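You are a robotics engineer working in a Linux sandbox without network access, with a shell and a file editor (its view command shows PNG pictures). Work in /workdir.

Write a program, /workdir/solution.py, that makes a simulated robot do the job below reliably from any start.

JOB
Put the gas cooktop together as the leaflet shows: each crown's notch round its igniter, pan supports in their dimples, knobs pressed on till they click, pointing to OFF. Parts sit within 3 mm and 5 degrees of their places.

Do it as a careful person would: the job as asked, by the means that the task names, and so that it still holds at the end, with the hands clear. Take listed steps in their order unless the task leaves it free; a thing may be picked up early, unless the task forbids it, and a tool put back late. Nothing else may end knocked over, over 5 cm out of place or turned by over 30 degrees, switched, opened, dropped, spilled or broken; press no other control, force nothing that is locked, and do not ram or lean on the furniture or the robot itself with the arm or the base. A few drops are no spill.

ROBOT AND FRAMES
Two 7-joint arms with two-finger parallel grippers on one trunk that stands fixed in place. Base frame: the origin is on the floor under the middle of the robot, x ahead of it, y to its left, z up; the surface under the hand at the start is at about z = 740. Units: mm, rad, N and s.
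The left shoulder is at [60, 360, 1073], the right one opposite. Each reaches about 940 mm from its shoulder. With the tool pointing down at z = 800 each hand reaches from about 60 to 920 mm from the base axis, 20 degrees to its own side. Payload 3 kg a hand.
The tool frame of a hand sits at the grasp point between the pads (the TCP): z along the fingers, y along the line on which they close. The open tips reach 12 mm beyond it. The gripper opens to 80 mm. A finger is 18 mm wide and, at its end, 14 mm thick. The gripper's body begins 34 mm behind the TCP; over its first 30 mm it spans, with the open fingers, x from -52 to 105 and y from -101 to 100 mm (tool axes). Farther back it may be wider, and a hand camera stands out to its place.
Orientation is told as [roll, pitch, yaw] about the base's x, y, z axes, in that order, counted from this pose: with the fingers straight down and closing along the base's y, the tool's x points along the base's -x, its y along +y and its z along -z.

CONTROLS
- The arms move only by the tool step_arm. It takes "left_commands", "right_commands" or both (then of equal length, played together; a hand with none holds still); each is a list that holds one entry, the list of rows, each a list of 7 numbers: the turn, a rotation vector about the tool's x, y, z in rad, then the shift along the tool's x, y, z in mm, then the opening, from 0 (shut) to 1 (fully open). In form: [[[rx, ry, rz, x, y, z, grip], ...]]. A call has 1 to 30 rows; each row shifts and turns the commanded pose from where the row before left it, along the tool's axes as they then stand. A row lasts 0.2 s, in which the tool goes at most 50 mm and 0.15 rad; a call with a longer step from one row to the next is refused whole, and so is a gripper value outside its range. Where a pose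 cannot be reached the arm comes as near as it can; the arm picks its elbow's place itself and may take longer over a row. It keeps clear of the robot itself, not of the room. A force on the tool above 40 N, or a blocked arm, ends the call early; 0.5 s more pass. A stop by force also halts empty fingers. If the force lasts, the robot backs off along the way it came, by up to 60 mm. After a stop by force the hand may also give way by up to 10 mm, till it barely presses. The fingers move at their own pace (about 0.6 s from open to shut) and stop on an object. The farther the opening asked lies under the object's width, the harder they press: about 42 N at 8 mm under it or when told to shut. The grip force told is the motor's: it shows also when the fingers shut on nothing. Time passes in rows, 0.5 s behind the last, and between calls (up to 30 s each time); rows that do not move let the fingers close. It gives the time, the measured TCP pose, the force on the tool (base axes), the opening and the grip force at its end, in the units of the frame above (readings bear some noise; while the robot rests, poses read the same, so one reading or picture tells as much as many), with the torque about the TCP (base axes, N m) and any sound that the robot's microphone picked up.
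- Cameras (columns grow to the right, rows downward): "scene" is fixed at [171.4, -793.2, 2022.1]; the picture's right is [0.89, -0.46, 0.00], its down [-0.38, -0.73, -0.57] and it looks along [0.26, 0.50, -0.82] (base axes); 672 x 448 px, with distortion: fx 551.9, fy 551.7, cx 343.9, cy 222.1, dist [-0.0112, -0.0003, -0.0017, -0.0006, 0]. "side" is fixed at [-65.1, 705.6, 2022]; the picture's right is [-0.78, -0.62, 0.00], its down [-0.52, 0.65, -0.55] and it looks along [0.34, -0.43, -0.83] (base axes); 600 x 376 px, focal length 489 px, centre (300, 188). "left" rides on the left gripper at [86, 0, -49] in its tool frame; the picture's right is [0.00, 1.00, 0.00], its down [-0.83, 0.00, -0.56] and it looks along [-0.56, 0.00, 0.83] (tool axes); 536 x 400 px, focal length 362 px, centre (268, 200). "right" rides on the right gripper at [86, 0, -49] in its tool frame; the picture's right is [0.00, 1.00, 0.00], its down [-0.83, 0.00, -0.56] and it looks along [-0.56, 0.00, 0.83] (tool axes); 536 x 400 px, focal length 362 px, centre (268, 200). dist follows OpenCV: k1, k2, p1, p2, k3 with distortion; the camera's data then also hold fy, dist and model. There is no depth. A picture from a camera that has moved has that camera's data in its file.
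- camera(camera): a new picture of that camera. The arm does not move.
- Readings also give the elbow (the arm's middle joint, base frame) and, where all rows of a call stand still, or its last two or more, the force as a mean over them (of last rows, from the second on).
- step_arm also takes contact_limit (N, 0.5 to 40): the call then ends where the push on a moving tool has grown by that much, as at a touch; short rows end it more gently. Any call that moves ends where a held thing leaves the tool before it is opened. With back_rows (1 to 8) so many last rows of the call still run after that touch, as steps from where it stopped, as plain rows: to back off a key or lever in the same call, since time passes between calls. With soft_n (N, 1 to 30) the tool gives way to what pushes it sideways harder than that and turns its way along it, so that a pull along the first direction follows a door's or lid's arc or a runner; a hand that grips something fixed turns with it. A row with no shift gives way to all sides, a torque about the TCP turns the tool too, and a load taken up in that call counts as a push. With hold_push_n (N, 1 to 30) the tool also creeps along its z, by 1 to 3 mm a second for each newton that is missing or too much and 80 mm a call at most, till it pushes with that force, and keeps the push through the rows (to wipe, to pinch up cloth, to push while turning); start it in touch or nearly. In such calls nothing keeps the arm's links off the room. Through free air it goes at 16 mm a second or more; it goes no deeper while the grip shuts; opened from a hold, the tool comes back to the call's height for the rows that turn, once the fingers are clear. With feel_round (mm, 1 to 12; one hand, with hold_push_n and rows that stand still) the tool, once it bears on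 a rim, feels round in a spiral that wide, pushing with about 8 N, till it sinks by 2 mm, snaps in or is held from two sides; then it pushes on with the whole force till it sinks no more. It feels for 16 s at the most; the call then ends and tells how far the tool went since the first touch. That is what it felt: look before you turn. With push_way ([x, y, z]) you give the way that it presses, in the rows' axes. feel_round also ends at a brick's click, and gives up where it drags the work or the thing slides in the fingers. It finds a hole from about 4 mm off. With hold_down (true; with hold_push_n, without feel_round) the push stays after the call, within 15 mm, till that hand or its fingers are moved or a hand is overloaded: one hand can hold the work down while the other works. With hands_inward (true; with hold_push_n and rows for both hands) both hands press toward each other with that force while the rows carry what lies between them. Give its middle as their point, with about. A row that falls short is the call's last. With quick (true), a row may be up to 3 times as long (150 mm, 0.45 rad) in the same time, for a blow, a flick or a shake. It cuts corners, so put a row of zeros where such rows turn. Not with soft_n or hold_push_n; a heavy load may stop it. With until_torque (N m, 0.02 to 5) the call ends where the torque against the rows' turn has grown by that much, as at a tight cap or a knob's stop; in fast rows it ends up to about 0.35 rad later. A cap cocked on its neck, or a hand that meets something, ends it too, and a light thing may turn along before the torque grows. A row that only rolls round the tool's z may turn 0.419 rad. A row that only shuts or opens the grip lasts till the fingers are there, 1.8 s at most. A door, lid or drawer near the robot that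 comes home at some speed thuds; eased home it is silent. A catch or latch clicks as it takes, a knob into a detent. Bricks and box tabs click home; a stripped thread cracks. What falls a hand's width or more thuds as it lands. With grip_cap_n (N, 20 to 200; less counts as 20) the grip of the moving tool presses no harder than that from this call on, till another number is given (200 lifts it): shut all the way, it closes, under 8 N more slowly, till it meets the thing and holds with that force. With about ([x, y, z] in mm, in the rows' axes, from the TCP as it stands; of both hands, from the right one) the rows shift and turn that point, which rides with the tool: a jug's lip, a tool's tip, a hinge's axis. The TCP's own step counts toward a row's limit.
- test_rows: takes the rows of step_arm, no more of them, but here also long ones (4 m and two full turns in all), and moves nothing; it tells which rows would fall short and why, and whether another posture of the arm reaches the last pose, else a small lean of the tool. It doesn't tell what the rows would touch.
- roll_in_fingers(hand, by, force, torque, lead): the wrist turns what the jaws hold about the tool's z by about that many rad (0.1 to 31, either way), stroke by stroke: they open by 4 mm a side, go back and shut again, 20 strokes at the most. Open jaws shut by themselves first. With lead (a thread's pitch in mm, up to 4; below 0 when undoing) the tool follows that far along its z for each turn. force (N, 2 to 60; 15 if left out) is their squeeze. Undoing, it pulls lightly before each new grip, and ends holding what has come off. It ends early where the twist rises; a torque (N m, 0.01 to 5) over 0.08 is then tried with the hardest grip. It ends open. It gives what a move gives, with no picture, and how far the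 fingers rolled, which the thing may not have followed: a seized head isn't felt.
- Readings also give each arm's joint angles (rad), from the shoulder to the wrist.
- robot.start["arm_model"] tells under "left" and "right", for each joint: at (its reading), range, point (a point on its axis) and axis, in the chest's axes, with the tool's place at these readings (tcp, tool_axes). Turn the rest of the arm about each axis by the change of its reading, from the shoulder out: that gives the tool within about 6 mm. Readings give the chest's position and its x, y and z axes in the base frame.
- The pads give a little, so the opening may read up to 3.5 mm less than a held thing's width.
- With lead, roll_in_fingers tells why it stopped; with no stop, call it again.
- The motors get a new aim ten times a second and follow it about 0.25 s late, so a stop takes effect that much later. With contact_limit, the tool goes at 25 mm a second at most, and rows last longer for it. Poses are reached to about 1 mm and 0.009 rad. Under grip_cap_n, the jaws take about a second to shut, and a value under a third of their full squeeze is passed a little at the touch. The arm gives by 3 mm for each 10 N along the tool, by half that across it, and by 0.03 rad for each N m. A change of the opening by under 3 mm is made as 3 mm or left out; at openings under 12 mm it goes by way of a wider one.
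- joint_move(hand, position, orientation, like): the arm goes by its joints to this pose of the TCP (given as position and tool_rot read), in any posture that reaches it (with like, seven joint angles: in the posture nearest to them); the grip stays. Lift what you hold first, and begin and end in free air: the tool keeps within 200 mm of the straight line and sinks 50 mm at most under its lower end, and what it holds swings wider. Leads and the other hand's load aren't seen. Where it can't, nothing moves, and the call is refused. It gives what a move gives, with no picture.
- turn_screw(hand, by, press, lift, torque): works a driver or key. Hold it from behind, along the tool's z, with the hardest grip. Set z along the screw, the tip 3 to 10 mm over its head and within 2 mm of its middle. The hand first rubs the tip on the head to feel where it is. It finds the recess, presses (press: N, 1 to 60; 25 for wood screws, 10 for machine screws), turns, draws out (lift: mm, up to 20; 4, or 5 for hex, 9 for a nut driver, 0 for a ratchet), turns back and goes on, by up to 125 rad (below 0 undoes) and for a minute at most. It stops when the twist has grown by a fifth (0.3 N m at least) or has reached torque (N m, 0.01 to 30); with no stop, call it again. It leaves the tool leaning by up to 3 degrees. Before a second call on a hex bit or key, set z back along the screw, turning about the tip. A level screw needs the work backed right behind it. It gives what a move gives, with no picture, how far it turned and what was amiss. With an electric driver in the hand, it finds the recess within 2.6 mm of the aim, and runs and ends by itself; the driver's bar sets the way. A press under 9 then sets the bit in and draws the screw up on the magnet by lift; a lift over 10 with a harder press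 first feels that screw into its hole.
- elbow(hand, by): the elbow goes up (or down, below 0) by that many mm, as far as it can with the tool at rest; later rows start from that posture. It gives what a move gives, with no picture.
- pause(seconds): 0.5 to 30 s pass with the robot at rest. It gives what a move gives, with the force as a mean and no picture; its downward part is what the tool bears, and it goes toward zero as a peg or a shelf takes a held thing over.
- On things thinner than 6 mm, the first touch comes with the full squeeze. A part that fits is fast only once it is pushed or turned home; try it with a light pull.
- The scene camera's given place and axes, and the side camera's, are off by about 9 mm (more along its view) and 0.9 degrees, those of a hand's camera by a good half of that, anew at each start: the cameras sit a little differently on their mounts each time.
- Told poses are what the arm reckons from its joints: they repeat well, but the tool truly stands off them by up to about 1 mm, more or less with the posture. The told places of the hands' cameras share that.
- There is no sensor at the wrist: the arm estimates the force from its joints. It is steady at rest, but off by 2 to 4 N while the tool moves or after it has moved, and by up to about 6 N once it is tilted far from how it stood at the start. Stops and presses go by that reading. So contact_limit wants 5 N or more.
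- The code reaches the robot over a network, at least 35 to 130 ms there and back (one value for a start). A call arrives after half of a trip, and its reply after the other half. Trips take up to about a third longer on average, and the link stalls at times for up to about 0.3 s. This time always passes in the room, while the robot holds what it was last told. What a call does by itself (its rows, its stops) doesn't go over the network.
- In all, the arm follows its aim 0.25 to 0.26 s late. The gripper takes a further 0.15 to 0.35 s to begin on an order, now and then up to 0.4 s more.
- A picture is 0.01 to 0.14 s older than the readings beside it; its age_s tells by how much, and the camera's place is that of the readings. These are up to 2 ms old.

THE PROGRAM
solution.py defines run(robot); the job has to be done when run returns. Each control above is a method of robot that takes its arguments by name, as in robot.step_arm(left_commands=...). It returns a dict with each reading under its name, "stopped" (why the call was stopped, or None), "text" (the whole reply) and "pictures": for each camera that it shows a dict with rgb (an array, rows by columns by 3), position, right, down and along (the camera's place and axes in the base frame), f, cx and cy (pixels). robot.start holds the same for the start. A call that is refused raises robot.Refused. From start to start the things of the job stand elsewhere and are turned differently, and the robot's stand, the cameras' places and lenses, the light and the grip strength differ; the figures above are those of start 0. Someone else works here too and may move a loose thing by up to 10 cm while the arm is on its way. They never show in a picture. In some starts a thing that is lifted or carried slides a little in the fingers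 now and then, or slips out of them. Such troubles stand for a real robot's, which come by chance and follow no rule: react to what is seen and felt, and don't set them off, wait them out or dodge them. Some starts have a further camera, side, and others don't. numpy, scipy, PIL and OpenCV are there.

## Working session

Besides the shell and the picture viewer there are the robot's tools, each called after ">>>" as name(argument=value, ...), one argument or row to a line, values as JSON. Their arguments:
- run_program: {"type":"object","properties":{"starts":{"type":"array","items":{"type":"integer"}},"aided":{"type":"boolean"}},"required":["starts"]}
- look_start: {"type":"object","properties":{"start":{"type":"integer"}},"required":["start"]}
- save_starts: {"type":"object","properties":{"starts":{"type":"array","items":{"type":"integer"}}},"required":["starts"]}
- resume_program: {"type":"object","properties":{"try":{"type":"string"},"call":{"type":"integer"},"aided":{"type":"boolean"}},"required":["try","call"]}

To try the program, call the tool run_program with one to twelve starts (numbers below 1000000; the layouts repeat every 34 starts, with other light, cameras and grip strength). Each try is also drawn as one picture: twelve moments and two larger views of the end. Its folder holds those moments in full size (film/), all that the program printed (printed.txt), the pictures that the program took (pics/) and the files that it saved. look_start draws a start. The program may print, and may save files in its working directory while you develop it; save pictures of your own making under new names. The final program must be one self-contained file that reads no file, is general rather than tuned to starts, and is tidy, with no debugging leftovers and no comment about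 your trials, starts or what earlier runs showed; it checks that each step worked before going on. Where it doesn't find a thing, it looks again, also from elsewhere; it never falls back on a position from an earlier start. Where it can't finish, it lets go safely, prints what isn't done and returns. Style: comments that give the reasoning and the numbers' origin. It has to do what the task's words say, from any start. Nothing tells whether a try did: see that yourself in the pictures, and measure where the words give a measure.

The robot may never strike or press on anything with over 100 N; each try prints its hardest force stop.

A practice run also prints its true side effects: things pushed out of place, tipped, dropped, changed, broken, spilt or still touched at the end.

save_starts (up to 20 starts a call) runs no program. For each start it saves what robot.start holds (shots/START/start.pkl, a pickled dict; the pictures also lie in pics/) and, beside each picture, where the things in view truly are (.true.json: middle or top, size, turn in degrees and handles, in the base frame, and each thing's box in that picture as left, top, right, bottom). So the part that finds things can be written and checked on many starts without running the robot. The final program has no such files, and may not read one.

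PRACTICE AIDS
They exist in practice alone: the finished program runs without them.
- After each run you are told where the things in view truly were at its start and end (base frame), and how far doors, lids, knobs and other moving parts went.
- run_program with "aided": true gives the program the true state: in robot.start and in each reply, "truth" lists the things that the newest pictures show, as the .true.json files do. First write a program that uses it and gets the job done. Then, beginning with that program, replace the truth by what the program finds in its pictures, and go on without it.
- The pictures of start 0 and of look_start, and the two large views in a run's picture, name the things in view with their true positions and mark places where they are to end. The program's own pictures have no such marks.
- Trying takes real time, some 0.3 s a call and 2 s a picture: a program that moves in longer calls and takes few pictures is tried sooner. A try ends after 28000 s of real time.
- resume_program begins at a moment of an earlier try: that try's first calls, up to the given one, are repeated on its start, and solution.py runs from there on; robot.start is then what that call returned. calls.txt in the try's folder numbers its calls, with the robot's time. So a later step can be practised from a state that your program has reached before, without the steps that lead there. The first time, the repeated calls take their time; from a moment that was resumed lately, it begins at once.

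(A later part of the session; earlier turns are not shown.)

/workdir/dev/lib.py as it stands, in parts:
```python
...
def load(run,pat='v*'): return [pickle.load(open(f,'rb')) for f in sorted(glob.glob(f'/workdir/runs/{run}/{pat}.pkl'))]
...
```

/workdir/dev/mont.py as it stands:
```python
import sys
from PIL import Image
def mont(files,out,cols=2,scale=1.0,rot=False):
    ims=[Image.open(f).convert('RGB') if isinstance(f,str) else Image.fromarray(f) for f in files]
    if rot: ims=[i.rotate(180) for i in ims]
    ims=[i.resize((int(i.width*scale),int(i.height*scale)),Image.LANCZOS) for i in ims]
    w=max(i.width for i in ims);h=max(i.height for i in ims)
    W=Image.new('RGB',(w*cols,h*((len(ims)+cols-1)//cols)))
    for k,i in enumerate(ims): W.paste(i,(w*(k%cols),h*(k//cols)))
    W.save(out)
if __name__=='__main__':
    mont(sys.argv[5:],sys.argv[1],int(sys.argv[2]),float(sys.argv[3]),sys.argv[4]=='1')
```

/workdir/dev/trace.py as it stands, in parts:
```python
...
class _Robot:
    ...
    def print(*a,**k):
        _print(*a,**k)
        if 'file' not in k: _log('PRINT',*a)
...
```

```bash
cd /workdir && sed -n 300,540p src/60_job.py; cat dev/trace.py dev/inject.py dev/exp4.py dev/ed.py
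```

```text
        for arm in sorted(self.arms, key=lambda arm: arm.load is not None):
            arm.go(arm.at + back[arm], upright[arm], pace=30.0)
        if giver.load:
            raise Setback(f"the {kind.name} couldn't be handed over")
        return taker

    # ------------------------------------------------------------------------ setting it down

    def check_hold(self, arm, view):
        """Measure anew how the part sits in the fingers, where it may have slid by some mm."""
        kind = arm.load.kind
        if arm.opening < kind.grip_width - 3.5:
            raise Setback(f"the {kind.name} has slipped")
        # The pointer is seen too much aslant here to tell a knob's turn better than before the grip.
        turning = 0.03 if kind.family in ("crown", "support") else 0
        frame = Pose(view.tool((0, 0, 3.5)), view.tool.R)
        fits = []
        for slide in ((0, 0, 0), (0, 0, 4), (4, 0, 0), (-4, 0, 0), (0, 0, 8)):
            fits.append(fit_shape([view], kind.marked_shape, view.tool * arm.hold.shifted(slide),
                                  (1.5, 0.5, 0.7, 0, 0.01, turning), 3, frame))
            if fits[-1].match > 0.55:
                break
        fit = max(fits, key=lambda fit: fit.match + 0.15 * (fit is fits[0]))
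        if fit.match < 0.25:
            raise Setback(f"the {kind.name} has shifted in the fingers")
        # A cap's glossy rim may hardly show against its crown; such a fit only tells that it is there.
        if fit.match > 0.45:
            arm.hold = view.tool.inverse() * fit.pose

    def let_go(self, arm):
        part = arm.load
        part.pose = arm.tool * arm.hold
        arm.set_jaws(gaping(part.kind))
        arm.load = None
        self.scene.loose.append(part)
        arm.move(raised(arm.at, 55), pace=15.0)
        return part

    def put_down(self, arm):
        """Lower the held part till it bears on something, and let go of it."""
        kind = arm.load.kind
        height = Part(kind, arm.tool * arm.hold).foot[2] - TABLE_Z
        arm.move(raised(arm.at, -min(height + 4, headroom(arm.at))), pace=4.0, contact_limit=6)
        part = self.let_go(arm)
        part.pose = Pose.level(*part.middle[:2], self.scene.floor(part.middle), part.pose.yaw)

    def set_aside(self, arm, seat, shun=None):
        """Put the part on a free spot of the table, from which it can be taken to its seat."""
        if upside_down(arm.hold):
            arm = self.hand_over(arm)
        at = staging_stance(arm, self.arms, seat, self.scene, shun)
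        if at is None:
            raise Setback("there is no room on the table")
        self.travel(arm, raised(at, 30))
        self.put_down(arm)

    def plate_in(self, view, parts):
        """The cooktop as this view has it, which takes out what the arm's posture adds."""
        frame = Pose(view.tool.p * (1, 1, 0) + PLATE_Z * UP, np.eye(3))
        fit = fit_shape([view], COOKTOP, self.scene.cooktop, (1.5, 1.5, 0.5, 0, 0, 0.003), 2.5, frame,
                        bodies_of(self.scene.seated + parts))
        return fit.pose if fit.match > 0.4 and fit.count > 30 else self.scene.cooktop

    def line_up(self, arm, seat):
        """Bring the part over its seat; gives the stance that puts it home."""
        kind, home = seat.kind, seat.pose(self.scene.cooktop)
        cost, pose, at = best_setting(arm, kind, arm.hold, like_poses(kind, home),
                                      self.scene.relief_round(kind, home.p))
        if np.isinf(cost):
            raise Setback(f"the {kind.name} can't be seated in this grip")
        on_plate = self.scene.cooktop.inverse() * pose
        self.travel(arm, raised(at, HOVER[kind.family] + 6))
        for _ in range(4):
            view = arm.look()
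            self.check_hold(arm, view)
            plate = self.plate_in(view, [Part(kind, view.tool * arm.hold)])
            at = stance_holding(arm, arm.hold, plate * on_plate)
            off = apart(raised(at, arm.at[2] - at[2]), arm.at)
            arm.go(raised(at, HOVER[kind.family]))
            if off < 1.5:
                break
        return at

    def put_home(self, arm, seat):
        kind = seat.kind
        at = self.line_up(arm, seat)
        arm.heard = ""
        arm.move(raised(at, -3), pace=2.5, contact_limit=6)
        if arm.at[2] > at[2] + 3:
            arm.stay(10, hold_push_n=6, feel_round=4)
        if arm.at[2] > at[2] + 4:
            raise Setback(f"the {kind.name} doesn't go in")
        if kind is SEAL:
            arm.move(raised(arm.at, -8), pace=1.0, contact_limit=14)
        if kind is KNOB:
            # A push fit takes up to about 25 N, and the force that is told may be 4 N off.
            for push in (30, 37, 37):
                if not arm.heard:
                    arm.move(raised(arm.at, -16), pace=1.0, contact_limit=push)
            if not arm.heard:
                raise Setback("the knob doesn't click")
        self.inspect(arm, seat, self.let_go(arm))

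    def seen_home(self, view, seat, part):
        """The part's pose, if the view shows it in its seat."""
        kind = seat.kind
        plate = self.plate_in(view, [part])
        home = min(like_poses(kind, seat.pose(plate)), key=lambda pose: abs(wrap(pose.yaw - part.pose.yaw)))
        turning = 0.05 if kind.mark is not None or kind is SUPPORT else 0
        above = [other.part for other in self.scene.seats if other.below is seat and other.part]
        fit = fit_shape([view], kind.marked_shape, home, (1, 1, 2, 0.02, 0.02, turning), 3, screens=bodies_of(above))
        error = home.inverse() * fit.pose
        # The task allows 3 mm and 5 degrees; what is left over covers the measurement.
        if fit.match > 0.55 and np.linalg.norm(error.p) < 2.5 and max(error.tilt, abs(error.yaw)) < np.radians(3):
            return fit.pose
        return None

    def inspect(self, arm, seat, part):
        """Check that the part sits in its place; if it doesn't, it stays among the loose ones."""
        pose = self.seen_home(arm.look(), seat, part)
        if not pose:
            arm.move(arm.drawn_in(raised(arm.at, 40)))
            pose = self.seen_home(arm.look(), seat, part)
        if not pose:
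            self.fallen.add(seat.kind)
            self.look_anew(part)
            raise Setback(f"the {seat.kind.name} doesn't sit right")
        self.scene.loose.remove(part)
        part.pose, seat.part = pose, part

    # ------------------------------------------------------------------------ the whole job

    def still_home(self, seat):
        # From straight above, a black cap doesn't stand out against the black disc beneath it.
        aim = seat.part.middle
        arm = min(self.arms, key=lambda arm: np.linalg.norm(aim - arm.shoulder))
        return any(self.seen_home(self.look_at(arm, aim, 80, twist), seat, seat.part)
                   for twist in (-45, 15, -100))

    def unseat(self, seat):
        part, seat.part = seat.part, None
        self.scene.loose.append(part)
        self.fallen.add(part.kind)
        return part

    def review(self):
        """Look at the burners again, in case a later step has knocked one; tells whether all is well."""
        well = True
        for seat in self.scene.seats:
            if seat.kind is SUPPORT and seat.part:
                if not self.still_home(seat.below):
                    well, support = False, self.unseat(seat)
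                    self.unseat(seat.below)
                    self.set_aside(self.take(support, seat).arm, seat)
                elif not self.still_home(seat):
                    well = False
                    self.unseat(seat)
        return well

    def empty_hands(self):
        """After a setback: set aside what is still held, and look for what has slipped out."""
        for arm in self.arms:
            if arm.load:
                kind = arm.load.kind
                self.fallen.add(kind)
                arm.stay(3)     # time for empty jaws to shut
                if arm.opening > 2.5:
                    self.set_aside(arm, self.scene.empty_seats(kind)[0])
                else:
                    arm.load = None
                    self.look_round(kind, arm.at[:3])

    def persist(self, what, step, *arguments, tries=3):
        """Try a step till it tells that it is done."""
        for _ in range(tries):
            try:
                self.empty_hands()
                if step(*arguments) is not False:
                    return True
            except (Setback, self.refusal) as setback:
                print(f"{what}: {setback}")
        return False

    def fill(self, seat):
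        if self.scene.lacks(seat.kind):
            self.search(seat.kind)
        grip = self.take(self.choose(seat), seat)
        if grip.direct:
            self.put_home(grip.arm, seat)
        else:
            self.set_aside(grip.arm, seat)
        return grip.direct

    def leaflet_shift(self):
        """The way back to where the leaflet stood."""
        middle = (LEAFLET_BASE[0][1] / 2, 0, 0)
        return self.leaflet_home(middle) - self.scene.leaflet(middle) if self.leaflet_home else np.zeros(3)

    def restore_leaflet(self):
        if np.linalg.norm(self.leaflet_shift()) > 20:
            self.slide_leaflet(self.leaflet_shift())
        return bool(np.linalg.norm(self.leaflet_shift()) <= 20)

    def withdraw(self):
        for arm in self.arms:
            self.find_way(arm, self.parking(arm))

    def run(self):
        for arm in self.arms:
            arm.move(raised(arm.at, 1060 - arm.at[2]))
        if not self.persist("looking round", self.survey):
            return print("Not done: nothing could be put in place.")
        for _ in range(2):
            for seat in self.scene.seats:
                if not seat.part and (seat.below is None or seat.below.part):
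                    self.persist(seat.name, self.fill, seat, tries=12)
            if self.persist("last look", self.review, tries=1):
                break
        undone = [seat.name for seat in self.scene.seats if not seat.part]
        if not self.persist("leaflet", self.restore_leaflet):
            undone.append("the leaflet isn't back in its place")
        for arm in self.arms:
            if arm.load:
                self.put_down(arm)
        self.persist("withdrawing", self.withdraw)
        print("Not done: " + ", ".join(undone) if undone else "The cooktop is put together.")


def run(robot):
    Job(robot).run()
# ---- development tracing (not part of the final program)
import pickle as _pk, time as _t, sys as _sys, traceback as _tb
_LOG=open('trace.txt','w'); _N=[0]; _T=[0.0]; _TRUTH=[None]
def _log(*a): print('%5.0f'%_T[0],*a,file=_LOG,flush=True)
def _r(x,n=1): return np.round(np.asarray(x,float),n).tolist()
def _pp(P): return '%s rpy%s'%(_r(P.p),_r(Rotation.from_matrix(P.R).as_euler('xyz',degrees=True)))
def _who():
    f=_sys._getframe(2)
    while f and not (isinstance(f.f_locals.get('self'),Job) and f.f_code.co_name not in('find_way','travel','w','<genexpr>','<listcomp>')): f=f.f_back
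    return f.f_code.co_name if f else '?'
class _Robot:
    def __init__(s,r): s.r=r; s.start=r.start; s.Refused=r.Refused; s.calls=0
    def step_arm(s,**k):
        r=s.r.step_arm(**k); s.calls+=1; _T[0]=r['time']; side='left' if 'left_commands' in k else 'right'
        o={a:b for a,b in k.items() if 'commands' not in a}
        _log(' #%d'%s.calls,_who(),side[0],len(k[side+'_commands'][0]),o or '',r[side+'_position'],_r(np.degrees(r[side+'_tool_rot'])),'f',r[side+'_force'],'w',r[side+'_gripper_width'],'e',_r(r[side+'_elbow'],0),r.get('heard',''),(r['stopped'] or '')[:130],*[l[:160] for l in r['text'].split('\n') if 'out of reach' in l])
        return r
    def elbow(s,**k):
        r=s.r.elbow(**k); s.calls+=1; _T[0]=r['time']; side=k['hand']
        _log(' #%d'%s.calls,'ELBOW',side[0],0,r[side+'_position'],_r(np.degrees(r[side+'_tool_rot'])),'f',r[side+'_force'],'w',r[side+'_gripper_width'],'e',_r(r[side+'_elbow'],0),'by %d'%k['by'],_r(r[side+'_joint angles']),(r['stopped'] or '')[:130])
        return r
    def test_rows(s,**k):
        r=s.r.test_rows(**k); s.calls+=1
        if 'fall short' in r['text']: _log('  test_rows',r['text'][:300])
        return r
    def camera(s,**k):
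        r=s.r.camera(**k); s.calls+=1; s.pic=r['pictures'][k['camera']]; _TRUTH[0]=r.get('truth'); return r
    def __getattr__(s,n): return getattr(s.r,n)
_look=Arm.look
def look(self):
    v=_look(self); _N[0]+=1; w=_who(); v.n=_N[0]
    _pk.dump(dict(pic=self.robot.pic,p=self.tool.p,w=self.opening,mount=self.mount,side=self.side,truth=_TRUTH[0],who=w,load=self.load and self.load.kind.name,hold=self.load and (self.hold.p,self.hold.R),
        ck=_JOB[0].scene and (_JOB[0].scene.cooktop.p,_JOB[0].scene.cooktop.yaw),seated=[(p.kind.name,p.pose.p,p.pose.R) for p in _JOB[0].scene.seated] if _JOB[0].scene else [],loose=[(p.kind.name,p.pose.p,p.pose.R) for p in _JOB[0].scene.loose] if _JOB[0].scene else []),open('v%03d.pkl'%_N[0],'wb'))
    _log(' LOOK v%03d'%_N[0],w); return v
Arm.look=look
_fit=fit_shape
def fit_shape(views,shape,pose,*a,**k):
    f=_fit(views,shape,pose,*a,**k); w=_sys._getframe(1).f_code.co_name
    if w=='<genexpr>': w='refit'
    if not w.startswith('find'): _log('    fit',w,'m%.2f n%d'%(f.match,f.count),'d',_pp(Pose(f.pose.p-pose.p,f.pose.R@pose.R.T)),'->',_r(f.pose.p),_r(np.degrees(f.pose.yaw)))
    return f
def _wrap(name,after):
    fn=getattr(Job,name)
    def w(self,*a,**k):
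        r=fn(self,*a,**k); after(self,r,*a); return r
    setattr(Job,name,w)
def _true(kind,p):
    c=[t for t in _TRUTH[0] or [] if kind.family in t['name'] and np.hypot(*(np.array(t['centre'][:2])-p[:2]))<30]
    return [(t['centre'],t['yaw'],t['tilt'],t['foot_top_z']) for t in c]
_wrap('calibrate',lambda s,r,arm,v:_log('CAL',arm.side,_r(arm.mount[:3]),_r(arm.mount[3:],4),_pp(s.scene.cooktop)))
_wrap('survey',lambda s,r:_log('SURVEY leaflet',s.scene.leaflet and _pp(s.scene.leaflet),*['\n      %s %s %.0f m%.2f'%(p.kind.name,_r(p.pose.p[:2],0),np.degrees(p.pose.yaw),p.match) for p in s.scene.loose]))
_wrap('take',lambda s,r,part,seat:_log('TOOK',seat.name,r.arm.side,'c%.1f'%r.cost,_r(r.at[:3]),_r(np.degrees(r.at[3:])),'direct' if r.direct else 'STAGE'))
_wrap('slide_leaflet',lambda s,r,shift:_log('SLID',_r(shift),_pp(s.scene.leaflet),[(t['centre'],t['yaw'],t['tilt']) for t in _TRUTH[0] or [] if t['name']=='leaflet']))
_wrap('check_hold',lambda s,r,arm,v:_log('    hold',_r(arm.hold.p),'part',_pp(v.tool*arm.hold),_true(arm.load.kind,v.tool.p)))
_wrap('inspect',lambda s,r,arm,seat,part:_log('SEATED',seat.name,_true(seat.kind,part.pose.p)))
_wrap('look_round',lambda s,r,k,p:_log('ROUND',k.name,_r(p,0),[(_r(q.middle),_r(np.degrees(q.pose.tilt),0),_r(q.match,2)) for q in s.scene.loose if q.kind is k],[(t['centre'],t['tilt']) for t in _TRUTH[0] or [] if k.family in t['name']]))
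_JOB=[None]; _print=print
def run(robot):
    global print
    def print(*a,**k):
        _print(*a,**k)
        if 'file' not in k: _log('PRINT',*a)
    t=_t.time(); R=_Robot(robot); _JOB[0]=Job(R)
    try: _JOB[0].run()
    except Exception: print(_tb.format_exc()[-700:])
    _print('time %.0f real %.0f cpu %.0f calls %d pics %d'%(_T[0],_t.time()-t,_t.process_time(),R.calls,_N[0]))
# dev: make parts slip out at random during carries, with a random twist of the hand
import random as _rnd
_go=Arm.go; _LEFT={}
def go(self,*path,**k):
    if self.load and _sys._getframe(1).f_code.co_name=='find_way' and apart(self.at,path[-1])>120:
        if not _LEFT: _rnd.seed(int(abs(self.robot.start['right_position'][0])*10)+SEED)
        kind=self.load.kind; n=_LEFT.setdefault(kind,2 if kind in(SEAL,KNOB,SUPPORT) else 1)
        if n and _rnd.random()<RATE:
            _LEFT[kind]-=1
            st=list(between([self.at,*path],20.)); i=_rnd.randrange(3,max(len(st)-2,4))
            _go(self,*[p for p in path if 0],st[0]) if 0 else None
            for ch in np.array_split(st[:i],len(st[:i])//28+1): self.play(ch)
            if kind is not SUPPORT:
                at=self.at.copy(); tw=at+stance((0,0,12),0,_rnd.uniform(-.7,.35)-at[4])
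                if Relief(_JOB[0].scene.bodies()).clearance(arm_points(self,tw,80)) and self.can_follow([tw]): self.move(tw)
            _log('INJECT',kind.name,_r(self.at[:3]),_r(np.degrees(self.at[3:])))
            d=heading(_rnd.uniform(0,6.3))*_rnd.uniform(0,16)
            self.grip=80; self.play([self.at+stance(d*j,0) for j in (1,2,3)]); self.grip=0; self.stay(3)
            raise Setback('injected slip')
    return _go(self,*path,**k)
Arm.go=go
SEED=0; RATE=.7
# dev: turn each round part over before it is installed
_fill=Job.fill
def fill(self,seat):
    if seat.kind is not SUPPORT and not seat.name.startswith('near'):
        try:
            g=self.take(seat); k=seat.kind
            arm=self.hand_over(g.arm)
            _log('FLIPPED in hand',arm.side,arm.opening,_pp(arm.hold))
            arm.look()
            foot=Part(k,arm.tool*arm.hold).foot
            arm.hold=arm.tool.inverse()*Pose.level(*foot,0)
            at=staging_stance(arm,self.arms,seat,self.scene)
            self.travel(arm,raised(at,30)); part=arm.load; self.put_down(arm)
            self.scene.loose.remove(part); self.fallen.add(k); self.look_round(arm,k,part.middle)
        except (Setback,self.refusal) as e: print('spoil',seat.name,e)
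    _fill(self,seat)
Job.fill=fill
def sub(p,pairs):
    p='/workdir/'+p; s=open(p).read()
    for a,b in pairs:
        assert a in s,(p,a)
        s=s.replace(a,b)
    open(p,'w').write(s)
def cut(p,start,end,new):
    p='/workdir/'+p; s=open(p).read(); i=s.index(start); j=s.index(end,i) if end else len(s)
    open(p,'w').write(s[:i]+new+s[j:])
```

```bash
cd /workdir && cat dev/t_move.py dev/t_slide.py dev/lib.py; cat dev/ev.sh dev/tq.sh; dev/ev.sh runs/027_start129 | head -70
```

```text
import sys; sys.path.insert(0,'/workdir/dev')
from t_plan import *
from multiprocessing import Pool
def room(arms,part,seat,scene):
    for other in scene.loose:
        if other is not part and np.linalg.norm(other.middle - part.middle) < other.kind.radius + 130:
            rest = replace(scene, loose=[one for one in scene.loose if one is not other])
            if grips(arms, part, seat, rest) and grips(arms, other, scene.empty_seats(other.kind)[0], scene): return 'aside '+other.kind.name
    for by, way in product((60, 100, 45, 30, 150), (1, -1)):
        shift = by * way * scene.cooktop.R[:, 1]
        if leaflet_grip(arms, scene, shift) and grips(arms, part, seat, replace(scene, leaflet=scene.leaflet.shifted(shift))): return 'slide %d'%(by*way)
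    return 'STUCK'
def one(s):
    rng=np.random.default_rng(s+int(sys.argv[1])); sc=mkscene(s); arms=[Arm(Rb,'right'),Arm(Rb,'left')]; out=[]; n=0
    for a in arms: a.at=stance((330,480*a.outward,900),0)
    for seat in sc.seats:
        p=min(sc.known(seat.kind),key=lambda p:np.linalg.norm(p.middle-seat.pose(sc.cooktop).p)); home=p.pose; sc.loose.remove(p)
        rel=Relief([b for b in sc.bodies() if b[:,2].max()>741]); sc.loose.append(p); k=0
        for _ in range(40):
            p.pose=home.shifted(rng.uniform(50,100)*heading(rng.uniform(0,7)))
            if not sc.on_table(p.middle,min(p.kind.radius,90)+10) or rel.clearance(p.pose(part_points(p.kind))*(1,1,0)+(0,0,741))<10: continue
            n+=1;k+=1
            if not grips(arms,p,seat,sc): out.append('%s %s loc%s d%d %s'%(p.kind.name,p.middle[:2],sc.cooktop.inverse()(p.middle)[:2],min(np.linalg.norm((p.middle-a.shoulder)[:2]) for a in arms),room(arms,p,seat,sc)))
            if k==2: break
        sc.loose.remove(p); p.pose=seat.pose(sc.cooktop); seat.part=p
    return '%d n%d %s'%(s,n,' | '.join(out))
if __name__=='__main__':
    with Pool(2) as P:
        for r in P.imap(one,range(34)): print(r,flush=True)
import sys; sys.path.insert(0,'/workdir/dev')
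from t_plan import *
for s in range(34):
    sc=mkscene(s); sc.loose=[p for p in sc.loose if p.kind in (SEAL,KNOB)]; arms=[Arm(Rb,'right'),Arm(Rb,'left')]; o=[]
    for by in (100,-100):
        g=leaflet_grip(arms,sc,by*sc.cooktop.R[:,1]); o.append(g and (g[0].side[0],int(g[1][2])))
    print(s,sc.leaflet.p[:2],o,end=' | ')
import glob,pickle,os,sys,time
sys.path.insert(0,'/workdir/dev')
from mont import mont
_src=''.join(open(f).read() for f in sorted(glob.glob('/workdir/src/*.py')))
open(f'/tmp/_all{os.getpid()}.py','w').write(_src); import shutil; shutil.copy(f'/tmp/_all{os.getpid()}.py',f'/workdir/dev/_t{os.getpid()}'); os.replace(f'/workdir/dev/_t{os.getpid()}','/workdir/dev/_all.py'); os.remove(f'/tmp/_all{os.getpid()}.py')
from _all import *
View.rgb=property(lambda v:(v.levels/2)**2/110-6)
TR=pickle.load(open('/workdir/dev/truth.pkl','rb'))
def load(run,pat='v*'): return [pickle.load(open(f,'rb')) for f in sorted(glob.glob(f'/workdir/runs/{run}/{pat}.pkl'))]
def mkview(v,mount=np.zeros(6)): return View(v['pic'],v['p'],v.get('w',80.),mount)
def survey_raw(s): return load(os.path.basename(sorted(glob.glob(f'/workdir/runs/0[01]*_start{s+34}'))[0]),'s[0-3]*')
def overlay(view,shape,pose,z=3,crop=True,gamma=.7,im=None,pad=25):
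    pl,px,n,e=outline(view,shape,pose,None)
    if im is None: im=cv2.resize((255*(view.rgb/255)**gamma).astype(np.uint8),None,fx=z,fy=z,interpolation=cv2.INTER_CUBIC)
    for p in px: cv2.circle(im,tuple(int(round(((c+.5)*z-.5)*4)) for c in p),3,(0,255,0),-1,shift=2)
    if crop and len(px):
        a=np.maximum((px.min(0)-pad)*z,0).astype(int); b=((px.max(0)+pad)*z).astype(int); im=im[a[1]:b[1],a[0]:b[0]]
    return np.ascontiguousarray(im[::-1,::-1]) if crop is not None else im
CK=pickle.load(open('/workdir/dev/ck.pkl','rb'))
KIND={'large burner crown':CROWNS['large'],'small burner crown':CROWNS['small'],'large burner cap':CAPS['large'],'small burner cap':CAPS['small'],'spindle seal':SEAL,'cooktop knob':KNOB,'pan support':SUPPORT}
def survey(s):
    mL,mR,cL,cR=CK[s]
    if s in(2,20): mR=np.zeros(6)
    return [mkview(v,(mL,mR)[k%2]) for k,v in enumerate(survey_raw(s))],Pose.level(*cL.p[:2],790,cL.yaw)
def truth_pose(t):
    return Pose.level(*t['centre'][:2],t['foot_top_z'][0],np.radians(t['yaw']+(90 if 'knob' in t['name'] else -90 if 'crown' in t['name'] else 0)))
def RV(run,n):
    d=pickle.load(open(glob.glob(f'/workdir/runs/{run}*')[0]+'/v%03d.pkl'%n,'rb')); v=View(d['pic'],d['p'],d['w'],d['mount']); v.d=d; return v
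BYNAME={k.name:k for k in ROUND_KINDS+[SUPPORT]}
def show(items,cols=4,scale=.75,gamma=.7,out='/workdir/v/m.png'):
    ims=[]
    for it in items:
        v=RV(*it[:2]); im=(255*(v.rgb/255)**gamma).astype(np.uint8)[::-1,::-1].copy(); cv2.putText(im,'%s v%d %s'%(it[0][-7:],it[1],v.d['who']),(5,392),0,.6,(255,255,0),2); ims.append(im)
    mont(ims,out,cols,scale)
import re
def scene_of(run,v):
    d=v.d; sc=Scene(Pose.level(*d['ck'][0],d['ck'][1]))
    t=open(glob.glob(f'/workdir/runs/{run}*')[0]+'/trace.txt').read(); m=re.search(r'SURVEY leaflet (\[.*?\]) rpy(\[.*?\])',t)
    if m: sc.leaflet=Pose.level(*eval(m[1]),np.radians(eval(m[2])[2]))
    sc.loose=[Part(BYNAME[n],Pose(p,R)) for n,p,R in d['loose']]
    for n,p,R in d['seated']:
        seat=min((s for s in sc.seats if s.kind.name==n),key=lambda s:np.linalg.norm(s.pose(sc.cooktop).p-p)); seat.part=Part(BYNAME[n],Pose(p,R))
    return sc
def rounds(pat):
    out=[]
    for f in sorted(glob.glob(f'/workdir/runs/{pat}*/trace.txt')):
        looks=[]
        for l in open(f):
            m=re.search(r'LOOK v(\d+)',l)
            if m: looks.append(int(m[1]))
            m=re.search(r'ROUND ([a-z ]+) (\[.*?\])',l)
            if m: out.append((f.split('/')[-2],m[1],np.array(eval(m[2])),looks[-2:]))
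    return out
def truths(v,kind): return [t for t in v.d['truth'] or [] if KIND.get(t['name']) is kind]
#!/bin/bash
grep -n -E "INJECT|ROUND|SEATED|PRINT|SLID" /workdir/runs/$1*/trace.txt | sed 's/, /,/g; s/\.0\b//g; s/  */ /g; s/pan support over the/sup/; s/the commanded pose.*//' | awk '{k=$0; sub(/^[0-9]*: *[0-9]*/,"",k); if(k!=p)print; p=k}' | cut -c1-${2:-210}
#!/bin/bash
# usage: tq.sh run first last
sed -n "$2,$3p" /workdir/runs/$1*/trace.txt | cut -c1-200 | sed 's/stopped in row \([0-9]*\) (.* hand): the force on the tool changed.*/TOUCH\1/; s/stopped in row \([0-9]*\) (.* hand): the held thing left.*/LEFT\1/; s/contact_limit/cl/; s/, /,/g; s/-0\.0\b/0/g; s/\.0\b//g; s/  */ /g'grep: /workdir/runs/runs/027_start129*/trace.txt: No such file or directory
```

```bash
cd /workdir && dev/ev.sh 027_start129 | head -40; cat dev/t_plan.py; grep SURVEY runs/027_start129/trace.txt; python - <<'E'
import sys; sys.path.insert(0,'dev')
from lib import *
import glob
fs=sorted(glob.glob('runs/027_start129/v*.pkl')); print(len(fs))
for f in fs[-60:]:
    d=pickle.load(open(f,'rb')); print(f[-7:-4],d['who'],end='; ')
E
```

```text
65: 91 PRINT large crown: the left arm was stopped: stopped in row 5 (left hand): the held thing left the tool; 
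73: 100 ROUND large crown [532,286,835] [([550.4,289.5,755],0,0.84)] [([552,289,751],0),([691,-253,751],0)]
87: 120 PRINT large crown: the left arm was stopped: stopped in row 6 (left hand): the held thing left the tool; 
95: 129 ROUND large crown [535,262,836] [([597.3,278.4,747],180,0.86)] []
152: 219 SEATED large crown [([456,110,804],-90,0,[793,815])]
167: 240 PRINT small crown: the right arm was stopped: stopped in row 8 (right hand): the held thing left the tool; 
175: 252 ROUND small crown [653,-226,838] [([673.6,-219.9,755],0,0.72)] [([456,110,804],0),([673,-219,751],0)]
207: 298 SEATED small crown [([455,-85,804],-90,0,[793,815])]
231: 327 SEATED large cap [([455,110,816],140,0,[810,822])]
246: 347 PRINT small cap: the right arm was stopped: stopped in row 4 (right hand): the held thing left the tool; 
254: 355 ROUND small cap [692,-572,843] [([693.5,-573.4,747.5],0,1)] [([455,110,816],0),([694,-573,746],0)]
266: 368 ROUND small cap [693,-573,747] [([658.8,-481.9,747.5],0,0.97)] [([455,110,816],0),([659,-481,746],0)]
267: 368 PRINT small cap: the small cap has been moved
296: 395 SEATED small cap [([455,-85,816],-174,0,[810,822])]
325: 425 SEATED sup large burner [([455,111,812],-90,0,[790,834])]
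358: 458 SEATED sup small burner [([455,-84,812],90,0,[790,834])]
387: 489 SEATED far seal [([510,-228,794],-133,0,[790,799])]
397: 509 PRINT near seal: the right arm was stopped: stopped in row 4 (right hand): the held thing left the tool; 
405: 517 ROUND spindle seal [652,-127,818] [([687.1,-131.7,744.5],180,0.99)] [([510,-228,794],0),([686,-131,745],180)]
412: 545 ROUND spindle seal [687,-132,745] [([687.1,-131.4,744.5],180,0.95)] [([510,-228,794],0),([686,-131,745],180)]
413: 545 PRINT near seal: no hand can get at the spindle seal
420: 572 ROUND spindle seal [687,-131,744] [([687,-131.6,744.5],180,0.99)] [([510,-228,794],0),([686,-131,745],180)]
421: 572 PRINT near seal: no hand can get at the spindle seal
428: 598 ROUND spindle seal [687,-132,744] [([687,-131.5,744.5],180,0.97)] [([510,-228,794],0),([686,-131,745],180)]
429: 598 PRINT near seal: no hand can get at the spindle seal
436: 625 ROUND spindle seal [687,-132,744] [([687.2,-131.6,744.5],180,1)] [([510,-228,794],0),([686,-131,745],180)]
437: 625 PRINT near seal: no hand can get at the spindle seal
444: 653 ROUND spindle seal [687,-132,744] [([687.1,-131.5,744.5],180,0.95)] [([510,-228,794],0),([686,-131,745],180)]
445: 653 PRINT near seal: no hand can get at the spindle seal
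452: 679 ROUND spindle seal [687,-131,745] [([687.2,-131.6,744.5],180,0.97)] [([510,-228,794],0),([686,-131,745],180)]
453: 679 PRINT near seal: no hand can get at the spindle seal
460: 706 ROUND spindle seal [687,-132,744] [([687.3,-131.5,744.5],180,0.96)] [([510,-228,794],0),([686,-131,745],180)]
461: 706 PRINT near seal: no hand can get at the spindle seal
468: 732 ROUND spindle seal [687,-132,744] [([687.2,-131.4,744.3],0,1)] [([510,-228,794],0),([686,-131,745],180)]
469: 732 PRINT near seal: no hand can get at the spindle seal
476: 761 ROUND spindle seal [687,-131,744] [([687.1,-131.5,744.3],0,0.97)] [([510,-228,794],0),([686,-131,745],180)]
477: 761 PRINT near seal: no hand can get at the spindle seal
484: 792 ROUND spindle seal [687,-131,744] [([687.2,-131.5,744.5],180,0.97)] [([510,-228,794],0),([686,-131,745],180)]
485: 792 PRINT near seal: no hand can get at the spindle seal
492: 819 ROUND spindle seal [687,-131,744] [([687.3,-131.7,744.5],180,0.97)] [([510,-228,794],0),([686,-131,745],180)]
import sys; sys.path.insert(0,'/workdir/dev')
from lib import *
np.set_printoptions(precision=0,suppress=True,linewidth=200)
LF=pickle.load(open('/workdir/dev/lf.pkl','rb'))
class Rb: start=pickle.load(open(sorted(glob.glob('/workdir/shots/*/start.pkl'))[0],'rb'))
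def mkscene(s):
    c=CK[s][2]; sc=Scene(Pose.level(*c.p[:2],790,c.yaw)); l=LF[s]; sc.leaflet=Pose(l.p,l.R) if hasattr(l,'R') else Pose.level(*l[0],l[1])
    sc.loose=[Part(KIND[t['name']],truth_pose(t)) for t in TR[s] if t['name'] in KIND]
    return sc
def route(arm,goal,sc,lowest):
    t=time.time(); p=next(routes(arm,goal,Relief(sc.bodies()),lowest),None); arm.at=goal
    return 'NOROUTE' if p is None else 'z%d'%max(a[2] for a in p[:4])
if __name__=='__main__':
  for s in map(int,sys.argv[1:]):
    t0=time.time(); sc=mkscene(s); arms=[Arm(Rb,'right'),Arm(Rb,'left')]; out=[]
    for a in arms: a.at=stance((330,480*a.outward,900),0)
    for seat in sc.seats:
        for k in range(3):
            opts=[(g,p) for p in sc.loose if p.kind is seat.kind for g in grips(arms,p,seat,sc)[:1]]
            if not opts: out.append(f'{seat.name}: NOGRIP'); break
            g,p=min(opts,key=lambda o:o[0].cost); a=g.arm
            a.grip=a.opening=gaping(p.kind); r1=route(a,raised(g.at,70),sc,870); a.at=g.at
            a.load=p; a.hold=squared(p.kind,tool_pose(g.at).inverse()*p.pose); sc.loose.remove(p); a.grip=a.opening=p.kind.grip_width
            if g.direct:
                c,pose,at=best_setting(a,p.kind,a.hold,like_poses(p.kind,seat.pose(sc.cooktop)),sc.relief_round(p.kind,seat.pose(sc.cooktop).p))
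                r2=route(a,raised(at,30),sc,800+p.kind.grip_height); a.at=raised(at,50); a.load=None; p.pose=pose; seat.part=p
                if g.cost>11 or 'NO' in r1+r2 or max(int(r[1:]) for r in (r1,r2) if r[0]=='z')>(1000 if 'crown' in seat.name else 900): out.append(f'{seat.name}: {a.side} cost {g.cost:.0f} {r1} {r2}')
                break
            st=staging_stance(a,arms,seat,sc)
            if st is None: out.append(f'{seat.name}: NOSTAGE'); a.load=None; break
            r2=route(a,raised(st,30),sc,800+p.kind.grip_height); a.load=None; q=tool_pose(st)*a.hold; p.pose=Pose.level(*q(p.kind.middle)[:2],740,q.yaw); sc.loose.append(p)
            out.append(f'{seat.name}: stage {a.side[0]} {np.degrees(g.at[3:]).round()} c{g.cost:.0f} {r1} {r2}')
    print(s,'%.0fs'%(time.time()-t0),' | '.join(out),flush=True)
   62 SURVEY leaflet [714.3, 25.7, 740.0] rpy[-0.0, 0.0, -3.0] 
107
048 views_round; 049 views_round; 050 watch; 051 views_round; 052 views_round; 053 watch; 054 close_on; 055 line_up; 056 line_up; 057 inspect; 058 watch; 059 close_on; 060 line_up; 061 line_up; 062 inspect; 063 watch; 064 watch; 065 close_on; 066 line_up; 067 line_up; 068 inspect; 069 watch; 070 close_on; 071 line_up; 072 line_up; 073 inspect; 074 watch; 075 views_round; 076 views_round; 077 views_round; 078 views_round; 079 views_round; 080 views_round; 081 views_round; 082 views_round; 083 views_round; 084 views_round; 085 views_round; 086 views_round; 087 views_round; 088 views_round; 089 views_round; 090 views_round; 091 views_round; 092 views_round; 093 views_round; 094 views_round; 095 views_round; 096 views_round; 097 views_round; 098 views_round; 099 watch; 100 close_on; 101 line_up; 102 line_up; 103 inspect; 104 look_at; 105 look_at; 106 look_at; 107 look_at; 
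```

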